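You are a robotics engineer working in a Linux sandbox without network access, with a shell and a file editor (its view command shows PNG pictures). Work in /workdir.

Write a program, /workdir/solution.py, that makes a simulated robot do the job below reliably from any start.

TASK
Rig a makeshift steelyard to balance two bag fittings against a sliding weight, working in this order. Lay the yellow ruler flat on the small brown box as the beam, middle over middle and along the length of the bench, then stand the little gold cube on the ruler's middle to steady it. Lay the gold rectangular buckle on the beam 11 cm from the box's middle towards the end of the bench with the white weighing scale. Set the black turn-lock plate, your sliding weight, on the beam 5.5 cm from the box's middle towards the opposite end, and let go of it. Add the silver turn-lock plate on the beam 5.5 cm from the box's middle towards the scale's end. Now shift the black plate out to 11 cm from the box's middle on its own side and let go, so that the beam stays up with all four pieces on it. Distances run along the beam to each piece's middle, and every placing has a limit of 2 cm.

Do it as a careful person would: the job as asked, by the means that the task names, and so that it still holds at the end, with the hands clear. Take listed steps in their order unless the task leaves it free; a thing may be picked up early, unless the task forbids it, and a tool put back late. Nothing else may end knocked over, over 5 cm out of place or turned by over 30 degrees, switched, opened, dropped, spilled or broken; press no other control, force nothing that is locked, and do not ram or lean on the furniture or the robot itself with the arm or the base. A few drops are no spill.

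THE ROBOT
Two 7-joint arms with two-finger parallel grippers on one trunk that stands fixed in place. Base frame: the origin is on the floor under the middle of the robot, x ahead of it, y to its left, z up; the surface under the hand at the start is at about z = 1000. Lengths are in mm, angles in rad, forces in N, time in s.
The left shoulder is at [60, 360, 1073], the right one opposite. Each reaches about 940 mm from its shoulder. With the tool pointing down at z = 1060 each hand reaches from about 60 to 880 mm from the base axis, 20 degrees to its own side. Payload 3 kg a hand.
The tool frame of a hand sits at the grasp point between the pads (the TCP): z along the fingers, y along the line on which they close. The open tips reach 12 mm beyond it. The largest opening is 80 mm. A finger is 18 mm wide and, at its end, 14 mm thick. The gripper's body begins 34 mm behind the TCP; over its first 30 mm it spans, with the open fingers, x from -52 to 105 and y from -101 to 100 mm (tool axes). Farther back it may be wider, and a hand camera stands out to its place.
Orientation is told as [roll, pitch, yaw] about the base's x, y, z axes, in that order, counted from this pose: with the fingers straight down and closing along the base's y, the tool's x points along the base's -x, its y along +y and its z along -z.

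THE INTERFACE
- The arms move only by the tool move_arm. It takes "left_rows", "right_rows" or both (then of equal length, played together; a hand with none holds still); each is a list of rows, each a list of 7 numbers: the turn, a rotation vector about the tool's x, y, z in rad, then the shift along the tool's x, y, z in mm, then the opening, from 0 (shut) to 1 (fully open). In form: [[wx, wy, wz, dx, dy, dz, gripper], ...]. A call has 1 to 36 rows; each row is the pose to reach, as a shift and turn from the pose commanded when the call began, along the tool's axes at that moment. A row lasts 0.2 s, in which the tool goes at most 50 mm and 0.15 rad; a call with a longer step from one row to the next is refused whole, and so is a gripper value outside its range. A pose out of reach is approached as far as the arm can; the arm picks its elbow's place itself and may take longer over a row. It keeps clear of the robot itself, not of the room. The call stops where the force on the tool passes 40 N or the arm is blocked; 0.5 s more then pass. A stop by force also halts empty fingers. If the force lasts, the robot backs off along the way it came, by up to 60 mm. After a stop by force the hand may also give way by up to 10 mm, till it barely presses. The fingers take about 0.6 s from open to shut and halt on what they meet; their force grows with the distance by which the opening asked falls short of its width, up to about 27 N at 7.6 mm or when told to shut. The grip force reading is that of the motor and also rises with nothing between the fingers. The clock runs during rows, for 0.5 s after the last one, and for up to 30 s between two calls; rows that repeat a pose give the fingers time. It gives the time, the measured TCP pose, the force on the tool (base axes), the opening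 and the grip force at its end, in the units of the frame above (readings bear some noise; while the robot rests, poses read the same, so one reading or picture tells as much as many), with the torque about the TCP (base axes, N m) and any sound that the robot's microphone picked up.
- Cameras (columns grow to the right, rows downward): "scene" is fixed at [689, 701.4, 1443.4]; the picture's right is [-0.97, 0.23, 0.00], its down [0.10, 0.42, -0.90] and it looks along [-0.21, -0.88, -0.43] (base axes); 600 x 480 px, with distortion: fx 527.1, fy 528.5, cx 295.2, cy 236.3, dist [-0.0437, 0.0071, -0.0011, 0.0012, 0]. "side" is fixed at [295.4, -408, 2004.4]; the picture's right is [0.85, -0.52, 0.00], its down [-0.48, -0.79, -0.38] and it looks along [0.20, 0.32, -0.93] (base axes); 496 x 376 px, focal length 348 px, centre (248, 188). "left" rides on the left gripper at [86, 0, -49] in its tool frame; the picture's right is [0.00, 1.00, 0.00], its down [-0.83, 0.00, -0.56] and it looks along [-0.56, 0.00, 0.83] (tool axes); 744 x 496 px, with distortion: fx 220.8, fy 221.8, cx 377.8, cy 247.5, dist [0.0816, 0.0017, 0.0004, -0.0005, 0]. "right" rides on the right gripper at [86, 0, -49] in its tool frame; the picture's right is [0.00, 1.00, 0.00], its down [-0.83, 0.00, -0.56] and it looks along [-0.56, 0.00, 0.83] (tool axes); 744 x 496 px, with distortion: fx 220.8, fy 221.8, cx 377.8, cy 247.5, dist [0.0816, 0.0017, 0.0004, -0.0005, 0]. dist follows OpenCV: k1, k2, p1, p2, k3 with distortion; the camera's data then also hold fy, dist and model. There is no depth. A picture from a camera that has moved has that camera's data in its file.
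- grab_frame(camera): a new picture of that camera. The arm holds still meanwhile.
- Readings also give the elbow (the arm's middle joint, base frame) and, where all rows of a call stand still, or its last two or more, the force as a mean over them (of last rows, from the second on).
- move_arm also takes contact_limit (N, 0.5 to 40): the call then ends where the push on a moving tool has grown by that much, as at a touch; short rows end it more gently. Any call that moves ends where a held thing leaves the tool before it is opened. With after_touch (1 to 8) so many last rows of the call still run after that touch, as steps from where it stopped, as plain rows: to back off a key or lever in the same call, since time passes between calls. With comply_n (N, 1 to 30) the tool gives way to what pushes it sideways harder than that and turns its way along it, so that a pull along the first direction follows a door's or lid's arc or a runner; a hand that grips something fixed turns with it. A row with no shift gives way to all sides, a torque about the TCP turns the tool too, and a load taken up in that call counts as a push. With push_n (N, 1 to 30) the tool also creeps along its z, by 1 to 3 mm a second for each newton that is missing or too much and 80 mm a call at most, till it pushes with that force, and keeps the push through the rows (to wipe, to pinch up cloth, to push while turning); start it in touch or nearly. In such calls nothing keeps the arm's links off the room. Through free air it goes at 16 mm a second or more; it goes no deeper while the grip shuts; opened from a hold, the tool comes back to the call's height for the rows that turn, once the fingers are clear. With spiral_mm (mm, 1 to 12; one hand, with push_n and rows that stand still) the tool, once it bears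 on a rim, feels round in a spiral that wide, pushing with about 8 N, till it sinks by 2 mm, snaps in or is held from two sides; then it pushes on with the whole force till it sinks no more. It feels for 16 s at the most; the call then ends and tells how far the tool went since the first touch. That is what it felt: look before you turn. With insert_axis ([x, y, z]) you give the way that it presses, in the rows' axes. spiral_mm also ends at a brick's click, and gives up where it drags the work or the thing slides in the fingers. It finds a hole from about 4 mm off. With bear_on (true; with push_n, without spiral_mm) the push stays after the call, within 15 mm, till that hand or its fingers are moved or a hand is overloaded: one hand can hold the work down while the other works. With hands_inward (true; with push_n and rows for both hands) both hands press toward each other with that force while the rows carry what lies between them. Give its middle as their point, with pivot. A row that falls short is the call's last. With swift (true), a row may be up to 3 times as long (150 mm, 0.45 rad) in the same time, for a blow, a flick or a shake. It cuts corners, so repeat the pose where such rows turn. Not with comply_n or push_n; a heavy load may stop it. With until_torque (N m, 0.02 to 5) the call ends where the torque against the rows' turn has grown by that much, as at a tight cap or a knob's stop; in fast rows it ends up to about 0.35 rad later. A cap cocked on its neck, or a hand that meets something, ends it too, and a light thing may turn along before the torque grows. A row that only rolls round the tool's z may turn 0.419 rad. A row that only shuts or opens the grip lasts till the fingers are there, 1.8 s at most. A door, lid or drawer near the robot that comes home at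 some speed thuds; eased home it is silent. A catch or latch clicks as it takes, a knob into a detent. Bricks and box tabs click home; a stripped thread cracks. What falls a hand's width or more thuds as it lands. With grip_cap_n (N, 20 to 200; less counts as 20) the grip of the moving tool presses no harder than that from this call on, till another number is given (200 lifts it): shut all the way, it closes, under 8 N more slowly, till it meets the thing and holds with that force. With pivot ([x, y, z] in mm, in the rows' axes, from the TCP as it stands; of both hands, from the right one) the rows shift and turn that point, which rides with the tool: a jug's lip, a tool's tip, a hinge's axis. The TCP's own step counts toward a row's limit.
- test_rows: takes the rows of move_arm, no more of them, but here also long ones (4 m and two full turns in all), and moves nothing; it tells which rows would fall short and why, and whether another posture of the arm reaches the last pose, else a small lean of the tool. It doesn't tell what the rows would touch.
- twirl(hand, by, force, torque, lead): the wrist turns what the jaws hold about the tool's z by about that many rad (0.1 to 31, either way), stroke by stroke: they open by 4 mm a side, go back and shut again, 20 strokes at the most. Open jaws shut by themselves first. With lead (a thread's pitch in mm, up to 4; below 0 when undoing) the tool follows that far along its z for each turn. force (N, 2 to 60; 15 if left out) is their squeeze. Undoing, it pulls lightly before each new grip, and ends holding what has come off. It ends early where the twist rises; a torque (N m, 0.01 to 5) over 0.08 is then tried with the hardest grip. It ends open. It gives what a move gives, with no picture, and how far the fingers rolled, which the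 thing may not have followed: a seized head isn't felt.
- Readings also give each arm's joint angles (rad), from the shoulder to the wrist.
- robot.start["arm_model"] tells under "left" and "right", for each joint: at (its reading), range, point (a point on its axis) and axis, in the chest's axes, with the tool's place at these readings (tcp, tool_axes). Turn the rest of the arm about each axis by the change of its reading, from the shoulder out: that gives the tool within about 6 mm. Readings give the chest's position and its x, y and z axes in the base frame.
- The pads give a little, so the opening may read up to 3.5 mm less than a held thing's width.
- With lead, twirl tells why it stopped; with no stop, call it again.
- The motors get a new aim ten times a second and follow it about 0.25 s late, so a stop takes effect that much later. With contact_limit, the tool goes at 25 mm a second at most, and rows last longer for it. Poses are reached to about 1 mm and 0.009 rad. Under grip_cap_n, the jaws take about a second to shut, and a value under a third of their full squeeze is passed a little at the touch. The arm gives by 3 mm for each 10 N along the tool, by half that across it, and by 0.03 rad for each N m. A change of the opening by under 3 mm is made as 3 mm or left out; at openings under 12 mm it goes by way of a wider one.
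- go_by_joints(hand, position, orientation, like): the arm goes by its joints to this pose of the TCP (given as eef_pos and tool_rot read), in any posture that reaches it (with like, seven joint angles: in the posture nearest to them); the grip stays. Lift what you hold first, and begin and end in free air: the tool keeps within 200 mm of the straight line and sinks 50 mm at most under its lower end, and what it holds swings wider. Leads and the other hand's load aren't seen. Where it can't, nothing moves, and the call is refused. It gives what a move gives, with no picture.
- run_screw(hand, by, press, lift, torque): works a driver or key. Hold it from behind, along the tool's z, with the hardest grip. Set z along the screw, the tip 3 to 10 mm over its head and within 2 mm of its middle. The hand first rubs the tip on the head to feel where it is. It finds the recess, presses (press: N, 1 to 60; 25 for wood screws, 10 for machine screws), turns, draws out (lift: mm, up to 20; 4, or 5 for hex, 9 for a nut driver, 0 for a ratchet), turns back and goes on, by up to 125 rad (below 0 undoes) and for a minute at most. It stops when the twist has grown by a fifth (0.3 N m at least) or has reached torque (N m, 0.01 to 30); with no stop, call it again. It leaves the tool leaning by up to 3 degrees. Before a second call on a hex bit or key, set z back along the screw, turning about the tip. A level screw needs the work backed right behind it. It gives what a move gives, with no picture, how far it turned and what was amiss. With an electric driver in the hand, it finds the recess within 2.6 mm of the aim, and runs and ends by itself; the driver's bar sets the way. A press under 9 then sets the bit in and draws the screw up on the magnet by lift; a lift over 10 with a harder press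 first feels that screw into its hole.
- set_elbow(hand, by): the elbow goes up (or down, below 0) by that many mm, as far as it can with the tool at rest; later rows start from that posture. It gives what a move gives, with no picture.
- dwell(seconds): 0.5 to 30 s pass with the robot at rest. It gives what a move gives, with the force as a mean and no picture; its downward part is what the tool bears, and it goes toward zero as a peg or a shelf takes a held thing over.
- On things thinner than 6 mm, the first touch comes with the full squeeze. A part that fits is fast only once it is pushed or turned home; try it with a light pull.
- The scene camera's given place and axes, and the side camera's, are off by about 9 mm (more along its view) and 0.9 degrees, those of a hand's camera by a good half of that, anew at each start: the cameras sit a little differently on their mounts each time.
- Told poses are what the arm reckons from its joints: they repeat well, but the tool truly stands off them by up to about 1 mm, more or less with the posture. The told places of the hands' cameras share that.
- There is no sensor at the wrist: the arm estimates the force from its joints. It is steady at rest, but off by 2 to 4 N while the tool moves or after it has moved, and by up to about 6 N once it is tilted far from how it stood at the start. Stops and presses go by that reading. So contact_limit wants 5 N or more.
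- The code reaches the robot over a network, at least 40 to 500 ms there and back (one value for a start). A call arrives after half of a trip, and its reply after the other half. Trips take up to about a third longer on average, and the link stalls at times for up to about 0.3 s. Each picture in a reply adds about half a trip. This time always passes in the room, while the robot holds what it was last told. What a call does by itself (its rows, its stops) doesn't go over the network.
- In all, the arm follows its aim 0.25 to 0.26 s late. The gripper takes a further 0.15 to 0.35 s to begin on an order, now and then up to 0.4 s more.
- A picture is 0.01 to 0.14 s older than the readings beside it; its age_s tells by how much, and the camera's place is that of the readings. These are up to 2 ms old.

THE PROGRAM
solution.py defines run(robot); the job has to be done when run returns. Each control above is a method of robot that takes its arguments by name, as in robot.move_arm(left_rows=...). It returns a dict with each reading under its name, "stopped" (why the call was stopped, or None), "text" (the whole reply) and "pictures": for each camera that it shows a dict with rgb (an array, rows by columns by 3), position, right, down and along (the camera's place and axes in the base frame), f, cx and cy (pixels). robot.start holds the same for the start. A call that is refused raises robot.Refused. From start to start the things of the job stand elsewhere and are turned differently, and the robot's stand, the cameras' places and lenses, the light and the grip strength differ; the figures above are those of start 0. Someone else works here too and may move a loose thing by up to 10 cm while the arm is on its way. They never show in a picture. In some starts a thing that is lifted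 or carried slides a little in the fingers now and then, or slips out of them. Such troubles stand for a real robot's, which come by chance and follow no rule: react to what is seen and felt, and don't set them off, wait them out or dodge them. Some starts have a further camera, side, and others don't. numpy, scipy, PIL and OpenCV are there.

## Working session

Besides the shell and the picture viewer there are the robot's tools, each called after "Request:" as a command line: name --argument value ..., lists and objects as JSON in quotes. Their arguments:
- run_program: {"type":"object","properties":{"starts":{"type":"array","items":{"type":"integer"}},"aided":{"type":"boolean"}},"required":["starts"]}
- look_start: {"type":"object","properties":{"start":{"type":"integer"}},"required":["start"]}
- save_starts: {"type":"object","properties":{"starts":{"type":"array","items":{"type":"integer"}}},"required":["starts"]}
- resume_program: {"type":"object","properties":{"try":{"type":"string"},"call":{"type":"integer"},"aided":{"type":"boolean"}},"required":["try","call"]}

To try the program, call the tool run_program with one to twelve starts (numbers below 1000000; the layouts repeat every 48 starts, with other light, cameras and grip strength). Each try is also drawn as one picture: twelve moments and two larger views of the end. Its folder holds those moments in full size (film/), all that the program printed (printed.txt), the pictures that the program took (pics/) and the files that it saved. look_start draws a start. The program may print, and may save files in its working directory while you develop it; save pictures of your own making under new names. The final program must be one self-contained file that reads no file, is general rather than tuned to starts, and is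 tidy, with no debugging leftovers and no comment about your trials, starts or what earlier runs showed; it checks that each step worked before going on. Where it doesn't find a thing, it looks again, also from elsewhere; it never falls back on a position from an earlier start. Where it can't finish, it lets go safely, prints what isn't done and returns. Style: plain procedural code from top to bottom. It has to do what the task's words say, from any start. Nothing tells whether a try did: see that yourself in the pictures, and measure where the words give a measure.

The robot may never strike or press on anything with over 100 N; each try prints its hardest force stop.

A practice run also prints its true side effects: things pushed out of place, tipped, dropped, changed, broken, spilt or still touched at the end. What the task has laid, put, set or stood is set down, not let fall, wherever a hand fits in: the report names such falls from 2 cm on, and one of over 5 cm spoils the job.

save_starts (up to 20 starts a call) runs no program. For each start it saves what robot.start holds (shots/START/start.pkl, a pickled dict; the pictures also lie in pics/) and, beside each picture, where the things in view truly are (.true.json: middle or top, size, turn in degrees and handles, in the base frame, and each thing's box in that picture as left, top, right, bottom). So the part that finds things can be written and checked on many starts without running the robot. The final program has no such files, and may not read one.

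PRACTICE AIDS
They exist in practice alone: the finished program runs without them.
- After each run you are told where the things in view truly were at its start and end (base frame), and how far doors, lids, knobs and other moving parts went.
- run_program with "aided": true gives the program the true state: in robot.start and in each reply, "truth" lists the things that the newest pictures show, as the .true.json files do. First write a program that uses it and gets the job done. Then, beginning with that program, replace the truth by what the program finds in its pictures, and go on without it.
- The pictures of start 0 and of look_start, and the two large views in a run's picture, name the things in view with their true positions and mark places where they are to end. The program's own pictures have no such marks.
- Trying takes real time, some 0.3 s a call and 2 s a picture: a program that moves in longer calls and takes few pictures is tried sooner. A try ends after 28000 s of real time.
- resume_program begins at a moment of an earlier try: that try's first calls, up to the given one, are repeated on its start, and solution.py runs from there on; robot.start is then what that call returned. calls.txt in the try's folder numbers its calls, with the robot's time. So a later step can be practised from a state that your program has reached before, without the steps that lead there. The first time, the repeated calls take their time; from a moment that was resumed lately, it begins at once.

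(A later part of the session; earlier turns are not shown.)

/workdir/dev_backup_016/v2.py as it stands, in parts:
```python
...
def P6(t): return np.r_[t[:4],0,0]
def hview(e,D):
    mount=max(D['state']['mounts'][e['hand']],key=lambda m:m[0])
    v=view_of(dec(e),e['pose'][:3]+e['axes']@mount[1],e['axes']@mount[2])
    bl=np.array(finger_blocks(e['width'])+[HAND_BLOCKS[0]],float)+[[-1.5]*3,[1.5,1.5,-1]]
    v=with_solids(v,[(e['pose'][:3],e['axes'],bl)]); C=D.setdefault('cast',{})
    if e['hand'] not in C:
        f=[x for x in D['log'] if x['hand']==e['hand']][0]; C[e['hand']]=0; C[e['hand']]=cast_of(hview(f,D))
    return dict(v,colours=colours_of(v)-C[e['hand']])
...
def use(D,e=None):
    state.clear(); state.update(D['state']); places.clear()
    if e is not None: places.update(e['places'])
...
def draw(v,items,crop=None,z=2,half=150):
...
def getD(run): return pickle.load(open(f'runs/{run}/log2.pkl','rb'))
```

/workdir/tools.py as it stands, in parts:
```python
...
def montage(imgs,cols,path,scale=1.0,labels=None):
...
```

```bash
cd /workdir; cat runs/019_start71/dbg.txt | cut -c1-170; echo; cat runs/019_start57/dbg.txt | cut -c1-170
```

```text
  34.7 survey 203s box (669 -2 1000 y90) err -1 -2 0 a0; ruler (481 -238 1000 y90) err 2 1 0 a0; cube (646 -339 1000 y52) err 1 0 0 a-1; buckle (593 83 1000 y64) err -1 -
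  34.7 PLAN 8s ruler 0 -> ruler right turn 0 lean 0 off 0 lift 0 [ 668.9   -2.3 1070.     1.6]
  69.7      #8 see ruler (479 -234 1000 y90) err 0 5 0 a0 fit 0.70 3.5s
  79.0      #9 see ruler (479 -230 1000 y90) err 0 9 0 a0 BIG fit 0.60 1.6s
  81.5   pick True w 32.9 h 0.6 ruler (479 -238 1000 y90) err 0 1 0 a0
  89.7      #10 see box NONE fit 0.00 0.3s
  89.7    release ruler (669 -2 1071 y90) err 0 1 1 a0 ruler tilt 0.0
  93.8   set True
  98.5      #11 see box (670 1 1000 y90) err 0 1 0 a0 fit 0.62 0.5s
  98.5      #11 see ruler (670 -2 1070 y90) err 1 1 0 a0 fit 0.52 0.9s
  98.5 PLAN 0s cube 0 -> cube right turn 270 lean 0 off 0 lift 4 [ 670.3    0.5 1073.     1.6]
 104.5      #12 see cube (645 -339 1000 y54) err 0 0 0 a1 fit 0.61 0.4s
 109.8      #13 see cube (647 -340 1000 y54) err 2 -1 0 a1 fit 0.57 0.3s
 112.0   pick True w 21.8 h 0.5 cube (645 -339 1000 y54) err 0 -1 0 a0
 113.1    STOP stopped in row 6 (right hand): the held thing left the tool; the commanded pose is now the
 115.0    TRAVEL SHORT right [ 622.2  -234.4  1087.9    -0.43   -0.01] [ 670.3     0.54 1113.5     0.01    0.  ]
 115.0   set False
 115.0   set False
 118.4   FIND cube [ 622. -234. 1088.] true [ 644 -251 1000   90]
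 120.7      #14 see cube (644 -251 1000 y65) err 0 0 0 a2 TILT 90 fit 0.45 1.1s
 123.2      #15 see cube (643 -251 1000 y64) err -1 0 0 a2 TILT 90 fit 0.50 0.6s
 127.2      #16 see box (670 0 1000 y90) err 0 0 0 a0 fit 0.60 0.6s
 127.2      #16 see ruler (670 -2 1070 y90) err 1 1 0 a0 fit 0.55 0.9s
 131.8      #17 see cube (644 -250 1000 y65) err 0 1 0 a2 TILT 90 fit 0.59 0.4s
 131.8      mark cube (0, 0, 1) 0.0017
 131.8      mark cube [ 0.  1. -0.] 0.0115
 136.7      #18 see cube (644 -250 1000 y64) err 0 1 0 a2 TILT 90 fit 0.66 0.2s
 136.7      mark cube (0, 0, 1) 0.0008
 136.7      mark cube [-1. -0. -0.] 0.0098
 136.7      #18 see cube NONE fit 0.66 0.0s
 141.5      #19 see cube (644 -250 1000 y63) err 0 1 0 a1 TILT 90 fit 0.66 0.9s
 141.5      mark cube (0, 0, 1) 0.0016
 141.5      mark cube [-0. -1. -0.] 0.0094
 141.5   FACE False cube (644 -250 1000 y423) err 0 1 0 a1 TILT 90
 141.5 PLAN 26s cube 0 -> cube right turn 0 lean 0 off 0 lift 4 [ 639.9 -329.7 1000.     6.3]
 151.5      #20 see cube (698 -254 1000 y62) err 2 1 0 a-24 TILT 90 BIG fit 0.62 0.3s
 151.5    check False cube moved
 151.5   pick False w 39.4  cube (698 -254 1000 y422) err 2 1 0 a-24 TILT 90 BIG
 151.5   FIND cube [ 698. -254. 1000.] true [ 696 -255 1000   90]
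 155.6      #21 see cube (729 -257 1000 y63) err 1 0 0 a-23 TILT 90 BIG fit 0.47 1.6s
 158.1      #22 see cube (728 -257 1000 y63) err 0 0 0 a-22 TILT 90 BIG fit 0.46 0.2s
 160.8      #23 see cube (729 -257 1000 y64) err 1 0 0 a-21 TILT 90 BIG fit 0.57 0.2s
 160.8      mark cube (0, 0, 1) 0.0027
 160.8      mark cube [ 0.  1. -0.] 0.0096
 165.7      #24 see cube NONE fit 0.00 0.6s
 165.7      #24 see cube NONE fit 0.00 0.0s
 170.5      #25 see cube (728 -257 1000 y63) err 0 0 0 a-23 TILT 90 BIG fit 0.63 0.6s
 170.5      mark cube (0, 0, 1) 0.0021
 170.5      mark cube [-0. -1. -0.] 0.0144
 170.5   FACE False cube (728 -257 1000 y243) err 0 0 0 a-23 TILT 90 BIG
 170.5 PLAN 19s cube 0 -> cube right turn 180 lean -25 off 0 lift 4 [ 759.9 -299.7 1010.3    4.7]
 179.1      #26 see cube (729 -257 1000 y62) err 1 0 0 a-24 TILT 90 BIG fit 0.59 0.4s
 184.4      #27 see cube (728 -256 1000 y70) err 0 1 0 a-16 TILT 90 BIG fit 0.51 0.5s
 186.8   pick True w 21.8 h 0.5 cube (729 -257 1000 y242) err 0 0 0 a27 TILT 90 BIG
 198.9    release cube (760 -300 1012 y270 p-69 r0) err 0 -11 11 a0 TILT 160 BIG ruler tilt 0.0
 203.2   set True
 203.2   FIND cube [ 760. -300. 1010.] true [ 760 -289 1000  180]
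 209.1      #28 see cube (760 -288 1000 y90) err 0 1 0 a1 TILT 180 fit 0.53 1.4s
 211.6      #29 see cube (759 -288 1000 y90) err -1 1 0 a1 TILT 180 fit 0.53 0.5s
 216.1      #30 see box (670 1 1000 y90) err 0 1 0 a0 fit 0.60 1.2s
 216.1      #30 see ruler (670 -4 1070 y90) err 1 -1 0 a0 fit 0.53 1.6s
 221.0      #31 see cube (759 -289 1000 y2) err -1 0 0 a3 TILT 180 fit 0.57 0.2s
 221.0      mark cube (0, 0, 1) 0.0033
 221.0      mark cube [ 0.  1. -0.] 0.0121
 226.0      #32 see cube (760 -288 1000 y90) err 0 1 0 a1 TILT 180 fit 0.61 0.5s
 226.0      mark cube (0, 0, 1) 0.0024
 226.0      mark cube [ 1. -0. -0.] 0.0184
 234.6      #33 see cube (760 -288 1000 y91) err 0 1 0 a1 TILT 180 fit 0.53 0.5s
 234.6      mark cube (0, 0, 1) 0.0008
 234.6      mark cube [-1. -0. -0.] 0.0103
 239.6      #34 see cube (760 -288 1000 y90) err 0 1 0 a0 TILT 180 fit 0.57 0.3s
 239.6      mark cube (0, 0, 1) 0.0024
 239.6      mark cube [-0. -1. -0.] 0.0147
 239.6   FACE False cube (760 -288 1000 y450) err 0 1 0 a0 TILT 180
 239.6 PLAN 29s cube 0 -> cube right turn 180 lean -25 off 0 lift 4 [ 760.1 -299.5 1010.3    4.7]
 255.4      #35 see cube (759 -289 1000 y450) err -1 0 0 a0 TILT 180 fit 0.56 0.4s
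 260.7      #36 see cube (761 -294 1000 y456) err 1 -5 0 a6 TILT 180 fit 0.47 0.5s
 262.9   pick True w 21.8 h 0.5 cube (759 -289 1000 y450) err 0 0 0 a0 TILT 180
 280.4    release cube (760 -299 1012 y270 p-69 r0) err 0 -10 11 a-1 TILT 110 BIG ruler tilt 0.0
 284.6   set True
 284.6   FIND cube [ 760. -299. 1010.] true [ 760 -285 1000   90]
 290.6      #37 see cube (761 -284 1000 y93) err 1 1 0 a9 TILT 90 BIG fit 0.53 1.2s
 293.1      #38 see cube (760 -284 1000 y90) err 0 1 0 a6 TILT 90 fit 0.51 0.3s
 297.6      #39 see box (670 0 1000 y90) err 0 0 0 a0 fit 0.61 0.4s
 297.6      #39 see ruler (670 -2 1070 y90) err 1 1 0 a0 fit 0.56 0.4s
 302.5      #40 see cube (760 -284 1000 y91) err 0 1 0 a7 TILT 90 fit 0.53 0.2s
 302.5      mark cube (0, 0, 1) 0.0032
 302.5      mark cube [ 0.  1. -0.] 0.0150
 307.4      #41 see cube (760 -284 1000 y89) err 0 1 0 a4 TILT 90 fit 0.65 0.2s
 307.4      mark cube (0, 0, 1) 0.0027
 307.4      mark cube [ 1. -0. -0.] 0.0120
 315.9      #42 see cube (760 -284 1000 y89) err 0 1 0 a5 TILT 90 fit 0.54 0.2s
 315.9      mark cube (0, 0, 1) 0.0006
 315.9      mark cube [-1. -0. -0.] 0.0144
 320.8      #43 see cube (760 -284 1000 y88) err 0 1 0 a4 TILT 90 fit 0.55 0.3s
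 320.8      mark cube (0, 0, 1) 0.0039
 320.8      mark cube [-0. -1. -0.] 0.0176
 320.8   FACE False cube (760 -284 1000 y358) err 0 1 0 a4 TILT 90
 320.8 PLAN 27s cube 0 -> cube right turn 0 lean 0 off 0 lift 4 [ 760.  -299.6 1000.     6.3]
 336.4      #44 see cube (761 -284 1000 y90) err 1 1 0 a5 TILT 90 fit 0.56 0.3s
 341.7      #45 see cube (762 -285 1000 y90) err 2 0 0 a6 TILT 90 fit 0.44 0.4s
 344.1   pick True w 21.8 h 0.5 cube (761 -284 1000 y360) err 1 0 0 a22 TILT 90 BIG
 348.9    release cube (760 -300 1001 y360) err 1 0 0 a27 TILT 90 BIG ruler tilt 0.0
 353.1   set True
 357.2      #46 see box (670 0 1000 y90) err 0 0 0 a1 fit 0.61 0.2s
 357.2      #46 see ruler (670 -4 1070 y90) err 1 -1 0 a1 fit 0.52 0.7s
 362.3      #47 see cube (759 -300 1000 y91) err 0 0 0 a-20 TILT 90 BIG fit 0.55 0.2s
 362.3      mark cube (0, 0, 1) 0.0041
 362.3      mark cube [-1. -0. -0.] 0.0105
 367.2      #48 see cube (760 -299 1000 y90) err 1 1 0 a-21 TILT 90 BIG fit 0.53 0.5s
 367.2      mark cube (0, 0, 1) 0.0008
 367.2      mark cube [-0. -1. -0.] 0.0136
 375.8      #49 see cube (759 -299 1000 y89) err 0 1 0 a-22 TILT 90 BIG fit 0.60 0.2s
 375.8      mark cube (0, 0, 1) 0.0029
 375.8      mark cube [ 0.  1. -0.] 0.0116
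 387.3      #50 see cube (760 -299 1000 y359) err 1 1 0 a-21 TILT 90 BIG fit 0.57 0.2s
 387.3      mark cube (0, 0, 1) 0.0038
 387.3      mark cube [ 1. -0. -0.] 0.0193
 387.3   FACE False cube (760 -299 1000 y719) err 1 1 0 a-21 TILT 90 BIG
 387.3 PLAN 29s cube 0 -> cube right turn 0 lean 0 off 0 lift 4 [ 760.3 -299.7 1000.     6.3]
 402.1      #51 see cube (760 -300 1000 y90) err 1 0 0 a-21 TILT 90 BIG fit 0.53 0.2s
 407.5      #52 see cube (761 -300 1000 y90) err 2 0 0 a-20 TILT 90 BIG fit 0.43 0.8s
 409.7   pick True w 21.8 h 0.5 cube (760 -300 1000 y720) err 1 0 0 a12 TILT 90 BIG
 414.0    release cube (760 -300 1001 y360) err 0 0 0 a23 TILT 90 BIG ruler tilt 0.0
 418.1   set True
 422.2      #53 see box (670 0 1000 y90) err 0 0 0 a1 fit 0.62 0.3s
 422.2      #53 see ruler (671 -4 1070 y90) err 2 -1 0 a1 fit 0.54 0.4s
 427.2      #54 see cube (760 -299 1000 y1) err 0 1 0 a16 TILT 90 BIG fit 0.55 0.2s
 427.2      mark cube (0, 0, 1) 0.0023
 427.2      mark cube [-1. -0. -0.] 0.0120
 432.1      #55 see cube (760 -299 1000 y0) err 0 1 0 a15 TILT 90 BIG fit 0.54 0.2s
 432.1      mark cube (0, 0, 1) 0.0007
 432.1      mark cube [-0. -1. -0.] 0.0156
 440.7      #56 see cube (760 -299 1000 y89) err 0 1 0 a15 TILT 90 BIG fit 0.60 0.1s
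 440.7      mark cube (0, 0, 1) 0.0029
 440.7      mark cube [ 0.  1. -0.] 0.0102
 452.3      #57 see cube (760 -299 1000 y360) err 0 1 0 a15 TILT 90 BIG fit 0.59 0.1s
 452.3      mark cube (0, 0, 1) 0.0044
 452.3      mark cube [ 1. -0. -0.] 0.0147
 452.3   FACE False cube (760 -299 1000 y630) err 0 1 0 a15 TILT 90 BIG
 452.3 PLAN 31s cube 0 -> cube right turn 180 lean -25 off 0 lift 4 [ 760.  -299.6 1010.3    4.7]
 461.0      #58 see cube (760 -296 1000 y631) err 0 4 0 a17 TILT 90 BIG fit 0.56 0.2s
 466.3      #59 see cube (761 -298 1000 y85) err 1 2 0 a10 TILT 90 BIG fit 0.51 0.4s
 468.7   pick True w 21.8 h 0.5 cube (760 -296 1000 y631) err 0 4 0 a2 TILT 90
 479.6    release cube (760 -300 1012 y270 p-69 r0) err 0 -10 6 a0 TILT 20 BIG ruler tilt 0.0
 484.0   set True
 484.0   FIND cube [ 760. -300. 1010.] true [ 760 -284 1000    0]
 489.9      #60 see cube (760 -283 1000 y6) err 0 1 0 a2 fit 0.55 0.5s
 492.3      #61 see cube (760 -283 1000 y96) err 0 1 0 a2 fit 0.55 0.2s
 496.7      #62 see box (670 0 1000 y90) err 0 0 0 a0 fit 0.61 0.2s
 496.7      #62 see ruler (671 -4 1070 y90) err 2 -1 0 a0 fit 0.54 0.4s
 496.7 PLAN 0s cube 0 -> cube right turn 270 lean 0 off 0 lift 4 [ 670.7    0.5 1073.     1.6]
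 502.2      #63 see cube (760 -284 1000 y96) err 0 0 0 a2 fit 0.51 0.1s
 507.4      #64 see cube (761 -284 1000 y95) err 1 0 0 a1 fit 0.38 0.2s
 509.6   pick True w 21.8 h 0.5 cube (760 -284 1000 y96) err 0 -1 0 a-1
 517.7    release cube (671 0 1074 y90) err 0 -1 1 a-1 ruler tilt 0.0
 520.9   set True
 522.8      #65 see box (670 0 1000 y90) err 0 0 0 a0 fit 0.54 0.2s
 522.8      #65 see ruler (671 -4 1070 y90) err 2 -1 0 a0 fit 0.54 0.4s
 522.8      #65 see cube (671 1 1073 y91) err 0 0 0 a1 fit 0.65 0.2s
 522.8 PLAN 1s buckle 110 -> buckle left turn 270 lean -5 off 0 lift 0 [ 669.9  110.5 1073.     1.6]
 535.4      #66 see buckle (595 83 1000 y66) err 1 -1 0 a0 fit 0.71 0.7s
 544.9      #67 see buckle (597 82 1000 y63) err 3 -2 0 a-2 fit 0.55 0.4s
 546.9   pick True w 43.9 h 0.7 buckle (595 83 1000 y66) err 1 0 0 a0
 553.7    release buckle (670 110 1074 y90) err 1 0 0 a0 ruler tilt 0.0
 557.1   set True
 559.8      #68 see box (670 -1 1000 y90) err 0 -1 0 a0 fit 0.54 0.2s
 559.8      #68 see ruler (670 -7 1070 y90) err 1 -4 0 a0 fit 0.55 0.4s
 559.8      #68 see cube (671 0 1073 y90) err 0 -1 0 a-1 fit 0.66 0.2s
 559.8      #68 see buckle (667 108 1073 y90) err -2 -2 0 a0 fit 0.52 0.5s
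 559.8 PLAN 0s black plate -55 -> black plate left turn 180 lean 0 off 0 lift 7 [ 669.7  -55.8 1073.     1.6]
 566.4      #69 see black plate (588 249 1000 y89) err -2 -1 0 a0 fit 0.65 0.4s
 571.8      #70 see black plate NONE fit 0.00 0.4s
 574.3   pick True w 5.0 h 0.5 black plate (588 249 1000 y89) err -1 -1 0 a1
 582.6    release black plate (670 -56 1074 y90) err 0 -1 0 a0 ruler tilt 0.0
 585.8   set True
 590.7      #71 see box (670 -1 1000 y89) err 0 -1 0 a0 fit 0.56 0.2s
 590.7      #71 see ruler (670 -7 1070 y90) err 1 -4 0 a0 fit 0.47 0.4s
 590.7      #71 see cube (671 0 1073 y90) err 0 -1 0 a-1 fit 0.62 0.3s
 590.7      #71 see buckle (667 109 1073 y89) err -2 -1 0 a0 fit 0.52 0.5s
 590.7      #71 see black plate (670 -57 1073 y88) err 0 -2 0 a-1 fit 0.76 0.3s
 590.7 PLAN 0s silver plate 55 -> silver plate left turn 180 lean 0 off 0 lift 7 [ 670.3   54.  1073.     1.6]
 598.2      #72 see silver plate (509 9 1000 y89) err -1 -1 0 a0 fit 0.76 0.6s
 603.9      #73 see silver plate (510 8 1000 y89) err 0 -2 0 a0 fit 0.42 0.8s
 606.8   pick True w 5.0 h 0.5 silver plate (509 9 1000 y89) err -1 -1 0 a1
 613.2    release silver plate (670 54 1074 y90) err -1 -1 1 a0 ruler tilt 0.0
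 616.7   set True
 621.5      #74 see box (670 -1 1000 y89) err 0 -1 0 a0 fit 0.55 0.3s
 621.5      #74 see ruler (670 -7 1070 y89) err 1 -4 0 a0 fit 0.46 0.4s
 621.5      #74 see cube (671 0 1073 y90) err 0 -1 0 a0 fit 0.61 0.2s
 621.5      #74 see buckle (671 109 1073 y91) err 2 -1 0 a2 fit 0.52 0.5s
 621.5      #74 see black plate (670 -57 1073 y89) err 0 -2 0 a0 fit 0.78 0.4s
 621.5      #74 see silver plate (671 55 1073 y89) err 0 0 0 a0 fit 0.70 0.4s
 621.5 PLAN 0s black plate -110 -> black plate right turn 0 lean 0 off 0 lift 7 [ 669.9 -110.8 1073.     1.6]
 636.6    DRIFT True right [-1.8   1.84  0.6   0.    0.  ]
 638.2      #75 see black plate (669 -54 1073 y90) err -1 1 0 a0 fit 0.69 0.6s
 642.7      #76 see black plate (671 -53 1073 y89) err 1 2 0 a0 fit 0.47 0.8s
 645.5   pick True w 5.0 h 0.5 black plate (669 -54 1073 y90) err -1 1 0 a0
 649.7    release black plate (670 -111 1074 y89) err 0 1 0 a0 ruler tilt 0.0
 652.9   set True
 657.8      #77 see box (670 1 1000 y90) err 0 1 0 a1 fit 0.56 0.2s
 657.8      #77 see ruler (670 -2 1070 y90) err 1 1 0 a0 fit 0.50 0.4s
 657.8      #77 see cube (671 1 1073 y90) err 0 0 0 a0 fit 0.66 0.2s
 657.8      #77 see buckle (670 111 1073 y90) err 1 1 0 a1 fit 0.56 0.6s
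 657.8      #77 see black plate (671 -112 1073 y91) err 1 0 0 a2 fit 0.73 0.3s
 657.8      #77 see silver plate (671 57 1073 y90) err 0 2 0 a0 fit 0.63 0.4s
 665.6 END box (670 1 1000 y90) err 0 1 0 a1; ruler (670 -2 1070 y90) err 1 1 0 a0; cube (671 1 1073 y90) err 0 0 0 a0; buckle (670 111 1073 y90) err 1 1 0 a1; black plat

  32.5 survey 114s box (670 -52 1000 y90) err 0 -2 0 a0; ruler (604 -530 1000 y89) err -2 -2 0 a0; cube (605 -183 1000 y71) err 0 -1 0 a-1; buckle (717 145 1000 y136) err
  32.5 PLAN 8s ruler 0 -> buckle left turn 180 lean 0 off 0 lift 0 [ 761.7  247.5 1000.     1.6]
  68.5      #8 see buckle (716 146 1000 y136) err 0 0 0 a0 fit 0.76 2.4s
  77.5      #9 see buckle (717 144 1000 y136) err 1 -2 0 a1 fit 0.63 3.1s
  79.7   pick True w 35.9 h 0.1 buckle (716 146 1000 y136) err 0 0 0 a0
  85.8    release buckle (762 247 1001 y89) err 0 -1 0 a0 ruler tilt 0.0
  89.8   set True
  89.8 PLAN 23s ruler 0 -> cube right turn 0 lean 0 off 0 lift 4 [ 489.2 -170.9 1000.     6.3]
  99.6    DRIFT True left [ 0.5  -1.8   1.6   0.01  0.  ]
 105.2      #10 see cube (605 -182 1000 y72) err 0 0 0 a0 fit 0.72 1.1s
 110.3      #11 see cube (605 -181 1000 y71) err 0 1 0 a0 fit 0.63 1.1s
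 112.3   pick True w 21.6 h 0.5 cube (605 -182 1000 y72) err 1 0 0 a0
 119.1    release cube (489 -171 1001 y359) err 1 -1 1 a0 ruler tilt 0.0
 123.2   set True
 123.2 PLAN 6s ruler 0 -> ruler right turn 180 lean 0 off 0 lift 0 [ 669.9  -52.  1070.     4.7]
 128.5      #12 see ruler (606 -527 1000 y89) err 0 1 0 a-1 fit 0.73 3.9s
 137.3      #13 see ruler NONE fit 0.00 1.7s
 137.3    check False ruler moved
 140.7   pick False w 50.6  ruler (606 -530 1000 y89) err -89 6 0 a-2 BIG
 140.7   FIND ruler [ 606. -530. 1000.] true [ 695 -536 1000    0]
 144.9      #14 see ruler (694 -539 1000 y90) err -1 -3 0 a0 fit 0.79 18.5s
 152.9      #15 see ruler (695 -538 1000 y90) err 0 -2 0 a0 fit 0.78 5.8s
 152.9 PLAN 2s ruler 0 -> ruler right turn 180 lean 0 off 0 lift 0 [ 669.9  -52.  1070.     4.7]
 163.3      #16 see ruler (694 -536 1000 y90) err -1 0 0 a0 fit 0.72 0.7s
 171.9      #17 see ruler (695 -538 1000 y90) err 0 -2 0 a0 fit 0.61 2.1s
 174.2   pick True w 33.0 h 0.3 ruler (694 -538 1000 y90) err -1 -2 0 a0
 175.7    STOP stopped in row 8 (right hand): the held thing left the tool; the commanded pose is now the
 178.1    TRAVEL SHORT right [ 666.9  -430.9  1041.6    -0.87   -0.  ] [ 669.89  -51.96 1106.3     1.56    0.  ]
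 178.1   set False
 178.1   set False
 181.3   FIND ruler [ 667. -431. 1042.] true [ 675 -460 1000    0]
 184.0      #18 see ruler (673 -461 1000 y118) err -2 -1 0 a0 fit 0.79 12.1s
 191.2      #19 see ruler (675 -461 1000 y118) err 0 -1 0 a0 fit 0.74 6.1s
 196.8      #20 see ruler (675 -461 1000 y118) err 0 -1 0 a0 fit 0.72 2.3s
 196.8      mark ruler (0, 0, 1) 0.0064
 196.8      #20 see ruler NONE fit 0.72 0.0s
 196.8   FACE False ruler (675 -461 1000 y118) err 0 -1 0 a0
 196.8 PLAN 10s ruler 0 -> ruler right turn 180 lean 0 off 0 lift 0 [ 669.9  -52.  1070.     1.6]
 202.8      #21 see ruler (674 -459 1000 y118) err -1 1 0 a0 fit 0.72 1.5s
 211.7      #22 see ruler (676 -461 1000 y118) err 1 -1 0 a0 fit 0.63 1.5s
 214.1   pick True w 33.0 h 0.2 ruler (675 -461 1000 y118) err 1 -1 0 a0
 215.3    STOP stopped in row 8 (right hand): the held thing left the tool; the commanded pose is now the
 217.6    TRAVEL SHORT right [ 613.3  -327.4  1042.5    -1.27    0.  ] [ 519.89 -122.2  1205.     -1.57    0.  ]
 217.6   HANDOVER right [ 629.  -362.  1000.    -1.2    0.  1001. ]
 217.6   set False
 217.6   set False
 220.4   FIND ruler [ 613. -327. 1042.] true [ 629 -362 1000    0]
 224.0      #23 see ruler (628 -364 1000 y109) err -1 -2 0 a0 fit 0.78 17.8s
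 232.1      #24 see ruler (629 -363 1000 y109) err 0 -1 0 a-1 fit 0.73 10.6s
 238.6      #25 see ruler (629 -363 1000 y109) err 0 -1 0 a0 fit 0.71 1.4s
 238.6      mark ruler (0, 0, 1) 0.0073
 238.6      #25 see ruler NONE fit 0.71 0.0s
 238.6   FACE False ruler (629 -363 1000 y109) err 0 -1 0 a0
 238.6 PLAN 9s ruler 0 -> ruler right turn 180 lean 0 off 0 lift 0 [ 669.9  -52.  1070.     1.6]
 244.3      #26 see ruler (629 -363 1000 y109) err 0 -1 0 a-1 fit 0.73 2.7s
 253.2      #27 see ruler (629 -363 1000 y109) err 0 -1 0 a-1 fit 0.65 2.4s
 255.6   pick True w 33.0 h 0.1 ruler (629 -363 1000 y109) err 0 0 0 a-1
 276.6    DRIFT True left [-1.19  0.9  -1.7   0.   -0.  ]
 278.0    release ruler (629 -363 1000 y109) err 108 -362 -50 a-75 TILT 90 BIG ruler tilt 90.0
 279.4    release ruler (629 -363 1000 y109) err 108 -362 -50 a-75 TILT 90 BIG ruler tilt 90.0
 293.1   HANDOVER left [ 521.   156.  1236.     1.6  180.  1238. ]
 304.9      #28 see box NONE fit 0.00 0.9s
 304.9    release ruler (670 -52 1071 y89) err 1 1 -3 a1 TILT 180 ruler tilt 180.0
 308.7   set True
 319.4      #29 see box (670 -50 1000 y89) err 0 0 0 a-1 fit 0.59 0.6s
 319.4      #29 see ruler (669 -53 1070 y88) err 1 0 0 a-1 TILT 180 fit 0.67 0.9s
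 319.4 PLAN 0s cube 0 -> cube right turn 0 lean 0 off 0 lift 4 [ 669.2  -50.3 1073.     1.5]
 324.6      #30 see cube (488 -170 1000 y359) err 0 0 0 a1 fit 0.55 0.2s
 329.5      #31 see cube (490 -170 1000 y87) err 2 0 0 a-1 fit 0.48 0.2s
 331.4   pick True w 21.6 h 0.5 cube (488 -170 1000 y359) err 0 0 0 a1
 339.9    release cube (669 -50 1074 y88) err -1 2 0 a0 ruler tilt 180.0
 343.1   set True
 347.7      #32 see box (670 -51 1000 y89) err 0 -1 0 a-1 fit 0.55 0.4s
 347.7      #32 see ruler (669 -54 1070 y88) err 1 -1 0 a-1 TILT 180 fit 0.65 0.4s
 347.7      #32 see cube (670 -52 1073 y88) err 0 0 0 a0 fit 0.67 0.4s
 347.7 PLAN 0s buckle 110 -> buckle left turn 270 lean 0 off 0 lift 0 [ 672.    59.4 1073.     1.5]
 358.9      #33 see buckle (763 248 1000 y89) err 1 0 0 a0 fit 0.74 1.1s
 367.9      #34 see buckle (764 248 1000 y89) err 2 0 0 a0 fit 0.65 0.6s
 370.1   pick True w 44.1 h 0.2 buckle (763 248 1000 y89) err 2 1 0 a0
 377.5    release buckle (672 59 1074 y88) err 1 0 4 a-1 ruler tilt 176.0
 380.7   set True
 383.2      #35 see box (670 -50 1000 y89) err 0 0 0 a0 fit 0.48 0.6s
 383.2      #35 see ruler (669 -53 1070 y89) err 1 0 0 a0 TILT 180 fit 0.61 0.9s
 383.2      #35 see cube (671 -52 1073 y88) err 1 0 0 a1 fit 0.69 0.5s
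 383.2      #35 see buckle (669 57 1073 y89) err -2 -2 0 a0 fit 0.62 1.2s
 383.2 PLAN 0s black plate -55 -> black plate right turn 0 lean 0 off 0 lift 7 [ 668.1 -105.4 1073.     1.6]
 392.0    DRIFT True left [-1.5  -2.   -0.7   0.01 -0.  ]
 401.8    DRIFT True right [ 2.37 -0.83 -1.5  -0.    0.  ]
 403.2      #36 see black plate (589 200 1000 y90) err -1 0 0 a0 fit 0.58 0.4s
 408.4      #37 see black plate (590 201 1000 y89) err 0 1 0 a0 fit 0.50 0.9s
 410.9   pick True w 5.2 h 0.5 black plate (589 200 1000 y90) err -1 0 0 a0
 411.9    STOP stopped in row 7 (right hand): the held thing left the tool; the commanded pose is now the
 413.9    TRAVEL SHORT right [ 580.3    75.4  1081.6     1.56   -0.  ] [ 668.13 -105.4  1116.5     1.56    0.  ]
 413.9   set False
 413.9   set False
 416.9   FIND black plate [ 580.   75. 1082.] true [ 578  107 1000    0]
 421.7      #38 see black plate (577 106 1000 y89) err -1 -1 0 a1 fit 0.60 2.7s
 424.8      #39 see black plate (577 106 1000 y89) err -1 -1 0 a0 fit 0.71 0.7s
 428.4      #40 see box (670 -51 1000 y89) err 0 -1 0 a-1 fit 0.52 0.2s
 428.4      #40 see ruler (670 -54 1070 y88) err 2 -1 0 a-1 TILT 180 fit 0.55 0.4s
 428.4      #40 see cube (670 -52 1073 y88) err 0 0 0 a0 fit 0.61 0.3s
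 428.4      #40 see buckle (669 57 1073 y87) err -2 -2 0 a-2 fit 0.54 0.6s
 428.4 PLAN 0s black plate -55 -> black plate right turn 270 lean 0 off 0 lift 7 [ 668.2 -105.8 1073.     1.5]
 433.8      #41 see black plate (577 107 1000 y88) err -1 0 0 a0 fit 0.64 0.4s
 438.9      #42 see black plate (579 107 1000 y88) err 1 0 0 a-1 fit 0.38 0.7s
 441.4   pick True w 21.2 h 0.5 black plate (577 107 1000 y88) err -1 0 0 a0
 448.6    release black plate (668 -106 1074 y88) err -2 0 0 a-1 ruler tilt 180.0
 451.8   set True
 453.9      #43 see box (669 -50 1000 y89) err -1 0 0 a-1 fit 0.50 0.2s
 453.9      #43 see ruler (669 -53 1070 y88) err 1 0 0 a0 TILT 180 fit 0.61 0.4s
 453.9      #43 see cube (670 -51 1073 y88) err 0 1 0 a1 fit 0.62 0.2s
 453.9      #43 see buckle (668 58 1073 y87) err -3 -1 0 a-2 fit 0.53 0.5s
 453.9      #43 see black plate (669 -107 1073 y87) err -1 -1 0 a-2 fit 0.70 0.3s
 453.9 PLAN 0s silver plate 55 -> silver plate right turn 0 lean 0 off 0 lift 7 [ 670.3    4.9 1073.     1.5]
 460.7      #44 see silver plate (509 -39 1000 y89) err -1 1 0 a-1 fit 0.59 0.7s
 466.3      #45 see silver plate NONE fit 0.00 0.7s
 468.7   pick True w 5.2 h 0.5 silver plate (509 -39 1000 y89) err 0 1 0 a0
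 475.0    release silver plate (670 5 1074 y88) err 0 1 -1 a0 ruler tilt 180.0
 478.2   set True
 483.4      #46 see box (669 -50 1000 y89) err -1 0 0 a0 fit 0.50 0.2s
 483.4      #46 see ruler (669 -54 1070 y88) err 1 -1 0 a-1 TILT 180 fit 0.58 0.4s
 483.4      #46 see cube (670 -52 1073 y86) err 0 0 0 a-1 fit 0.61 0.2s
 483.4      #46 see buckle (668 57 1073 y87) err -3 -2 0 a-1 fit 0.56 0.5s
 483.4      #46 see black plate (669 -107 1073 y88) err -1 -1 0 a0 fit 0.75 0.3s
 483.4      #46 see silver plate (673 5 1073 y88) err 3 1 0 a0 fit 0.62 0.3s
 483.4 PLAN 0s black plate -110 -> black plate right turn 0 lean 0 off 0 lift 7 [ 666.5 -160.5 1073.     1.5]
 490.4      #47 see black plate (669 -106 1073 y88) err -1 0 0 a-1 fit 0.73 0.7s
 494.5      #48 see black plate (670 -105 1073 y86) err 0 1 0 a-3 fit 0.51 0.9s
 497.0   pick True w 5.2 h 0.5 black plate (669 -106 1073 y88) err 0 0 0 a0
 500.9    release black plate (667 -160 1074 y88) err 1 0 0 a0 ruler tilt 180.0
 504.1   set True
 508.9      #49 see box (670 -50 1000 y90) err 0 0 0 a1 fit 0.50 0.2s
 508.9      #49 see ruler (669 -54 1070 y88) err 1 -1 0 a-1 TILT 180 fit 0.49 0.3s
 508.9      #49 see cube (670 -52 1073 y88) err 0 0 0 a1 fit 0.65 0.2s
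 508.9      #49 see buckle (669 57 1073 y88) err -2 -2 0 a0 fit 0.52 0.5s
 508.9      #49 see black plate (666 -163 1073 y87) err 0 -3 0 a-1 fit 0.71 0.2s
 508.9      #49 see silver plate (670 5 1073 y88) err 0 1 0 a-1 fit 0.65 0.3s
 515.8 END box (670 -50 1000 y90) err 0 0 0 a1; ruler (669 -54 1070 y88) err 1 -1 0 a-1 TILT 180; cube (670 -52 1073 y88) err 0 0 0 a1; buckle (669 57 1073 y88) err -2 -2
```

```bash
cd /workdir; cat dev/v2.py; cat dev/dbg.sh; cat dev/p8_test.py; cat tools.py; cat dev/t11.py
```

```text
import sys, time, pickle, glob; sys.path.insert(0,'dev')
from tools import *
for f in ('p1_head','p2_vision','p3_plan','p4_move'): exec(open(f'/workdir/dev/{f}.py').read())
np.set_printoptions(precision=1,suppress=True,linewidth=200)
def logs2(pat='runs/*_start*'):
    for f in sorted(glob.glob(pat+'/log2.pkl')):
        yield f.split('/')[1], pickle.load(open(f,'rb'))
def dec(e):
    p = dict(e['pic']); p['rgb'] = cv2.imdecode(p['rgb'], 1); return p
def P6(t): return np.r_[t[:4],0,0]
def hview(e,D):
    mount=max(D['state']['mounts'][e['hand']],key=lambda m:m[0])
    v=view_of(dec(e),e['pose'][:3]+e['axes']@mount[1],e['axes']@mount[2])
    bl=np.array(finger_blocks(e['width'])+[HAND_BLOCKS[0]],float)+[[-1.5]*3,[1.5,1.5,-1]]
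    v=with_solids(v,[(e['pose'][:3],e['axes'],bl)]); C=D.setdefault('cast',{})
    if e['hand'] not in C:
        f=[x for x in D['log'] if x['hand']==e['hand']][0]; C[e['hand']]=0; C[e['hand']]=cast_of(hview(f,D))
    return dict(v,colours=colours_of(v)-C[e['hand']])
def nsurvey(D): return sum(e['tag']==['survey'] for e in D['log'])
def use(D,e=None):
    state.clear(); state.update(D['state']); places.clear()
    if e is not None: places.update(e['places'])
def err(n,p,t):
    return np.r_[(p[:3]-t[:3])@turn_z(t[3]),np.degrees(nearest_angle(p[3]-t[3],0,QUARTER if n=='cube' else np.pi))]
def draw(v,items,crop=None,z=2,half=150):
    im=np.clip(v['rgb'],0,255).astype(np.uint8).copy(); im=cv2.resize(im,None,fx=z,fy=z,interpolation=cv2.INTER_CUBIC)
    for n,p,c in items:
        P=edge_model(shape_of(n),40)[0].reshape(-1,3)@axes_of(p).T+p[:3]; q=(P-v['origin'])@v['axes']@v['lens'].T; q=q[q[:,2]>5]; q=q[:,:2]/q[:,2:]
        for x,y in q: 
            x,y=int(z*(x+.5)),int(z*(y+.5))
            if 0<=x<im.shape[1] and 0<=y<im.shape[0]: im[y,x]=c
    if crop is not None:
        q=(crop[:3]-v['origin'])@v['axes']@v['lens'].T; x,y=(z*q[:2]/q[2]).astype(int); x=np.clip(x,half,im.shape[1]-half); y=np.clip(y,half,im.shape[0]-half); im=im[y-half:y+half,x-half:x+half]
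    return im
def getD(run): return pickle.load(open(f'runs/{run}/log2.pkl','rb'))
#!/bin/sh
# usage: dbg.sh run  -> anomalies
for d in runs/$1_start*; do echo "== $d"; grep -E "BIG|DRIFT|FIND|STOP|SHORT|False|NONE|FACE|HANDOVER" $d/dbg.txt | grep -v -E "see box NONE|set False|END" | sed -e 's/stopped in row [0-9]* //' -e 's/; the commanded.*//' -e 's/  */ /g' -e 's/fit 0.00.*//' | awk '/survey/{n=split($0,a,";"); s=""; for(i=1;i<=n;i++) if (a[i]~/BIG/) s=s substr(a[i],1,70); print "  survey:", substr(s,1,200); next} /left the tool/{sl=1; print $1,"SLIP"; next} /SHORT/&&sl{next} {if ($0~/FIND/) sl=0; print substr($0,1,130)}'; done

# test: pretend that the ruler and the cube have fallen
_survey0 = survey
def survey():
    _survey0()
    state["fallen"] |= {"ruler", "cube"}
import pickle, json, glob, numpy as np
def load(s):
    d=pickle.load(open(f'shots/{s}/start.pkl','rb'))
    th={}
    for f in sorted(glob.glob(f'shots/{s}/pics/*.true.json')):
        for t in json.load(open(f))['things']:
            th[(t['name'],tuple(t['centre']))]=t
    return d,list(th.values())
from PIL import Image, ImageDraw
def montage(imgs,cols,path,scale=1.0,labels=None):
    ims=[Image.fromarray(i) if isinstance(i,np.ndarray) else i for i in imgs]
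    ims=[i.resize((int(i.width*scale),int(i.height*scale)),Image.LANCZOS) for i in ims]
    w=max(i.width for i in ims);h=max(i.height for i in ims)
    rows=(len(ims)+cols-1)//cols
    M=Image.new('RGB',(w*cols,h*rows))
    for k,i in enumerate(ims):
        M.paste(i,(k%cols*w,k//cols*h))
        if labels: ImageDraw.Draw(M).text((k%cols*w+3,k//cols*h+3),str(labels[k]),fill=(255,0,255))
    M.save(path)
import cv2
def proj(c,P):
    R=np.array([c['right'],c['down'],c['along']]); K=np.array([[c['f'],0,c['cx']],[0,c.get('fy',c['f']),c['cy']],[0,0,1]])
    P=np.asarray(P,float)
    return cv2.projectPoints((P.reshape(-1,3)-c['position'])@R.T,np.zeros(3),np.zeros(3),K,np.array(c.get('dist',[0]*5),float))[0].reshape(P.shape[:-1]+(2,))
def named(th):
    out={}
    m={'ruler':'ruler','small brown box':'box','letter die':'cube','buckle':'buckle'}
    pl=sorted([t for t in th if t['name']=='turn-lock plate'],key=lambda t:-t['centre'][1])
    for t in th:
        if t['name'] in m: out[m[t['name']]]=t
    out['black'],out['silver']=pl
    return {k:np.array([t['centre'][0],t['centre'][1],t['foot_top_z'][0],np.radians(t['yaw'])]) for k,t in out.items()}
COL={'c':(0,190,190),'y':(200,200,0),'r':(255,0,0),'m':(220,0,220),'k':(0,0,0),'b':(0,0,255),'g':(0,160,0),'o':(255,140,0)}
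def scatter(series,xr,yr,title,size=560):
    im=np.full((size,size,3),255,np.uint8)
    X=lambda x:int((x-xr[0])/(xr[1]-xr[0])*size); Y=lambda y:int(size-(y-yr[0])/(yr[1]-yr[0])*size)
    for t in np.linspace(*xr,11): cv2.line(im,(X(t),0),(X(t),size),(225,225,225)); cv2.putText(im,'%.3g'%round(t,6),(X(t),size-3),0,0.35,(0,0,0))
    for t in np.linspace(*yr,11): cv2.line(im,(0,Y(t)),(size,Y(t)),(225,225,225)); cv2.putText(im,'%.3g'%round(t,6),(2,Y(t)),0,0.35,(0,0,0))
    for xs,ys,c in series:
        for x,y in zip(xs,ys): cv2.circle(im,(X(x),Y(y)),1,COL[c],-1)
    cv2.putText(im,title,(60,14),0,0.5,(0,0,0)); return im
exec(open('/workdir/dev/v2.py').read())
up=[];down=[]
for pat in ('runs/01[0-9]_*',):
  for run,D in logs2(pat):
    for i,e in enumerate(D['log']):
        if e['tag']==['pick_up'] and 'ruler' in e['truth'] and abs(e['width']-51)<1 and e['pose'][2]>1050:
            t=e['truth']['ruler']; p=P6(t)
            if np.linalg.norm(e['pose'][:2]-t[:2])>130 or abs((e['pose'][:3]-p[:3])@heading(p[3]+QUARTER))>25 or 5<t[4]<175: continue
            use(D,e); v=hview(e,D); places['ruler']=p
            (up if t[4]<90 else down).append((round(float(marking(v,'ruler',(0,0,1))),4),run[1:],i))
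print(len(up),sorted(up)[:10],np.median([u[0] for u in up])); print(down)
D=getD('019_start57')
for i,e in enumerate(D['log']):
    if e['tag']==['inspect_beam'] and i>28 and i<33:
        use(D,e); v=hview(e,D); places['ruler']=P6(e['truth']['ruler']); print(i,marking(v,'ruler',(0,0,1)))
```

```bash
cd /workdir; cat > dev/t12.py <<'EOF'
exec(open('/workdir/dev/v2.py').read())
D=getD('019_start71'); ims=[];lab=[]
for i in (17,18,19,23,24,25,40,41,42,43,47,48,49,50,54,55,56,57,60,61,63):
    e=D['log'][i]; use(D,e); v=hview(e,D); t=e['truth']['cube']; p=P6(t)
    ims.append(draw(v,[],crop=p+[0,0,11,0,0,0],z=4,half=100)); lab.append(i)
montage(ims,7,'v/t12.png',labels=lab)
EOF
python dev/t12.py
```

```text
(no output)
```

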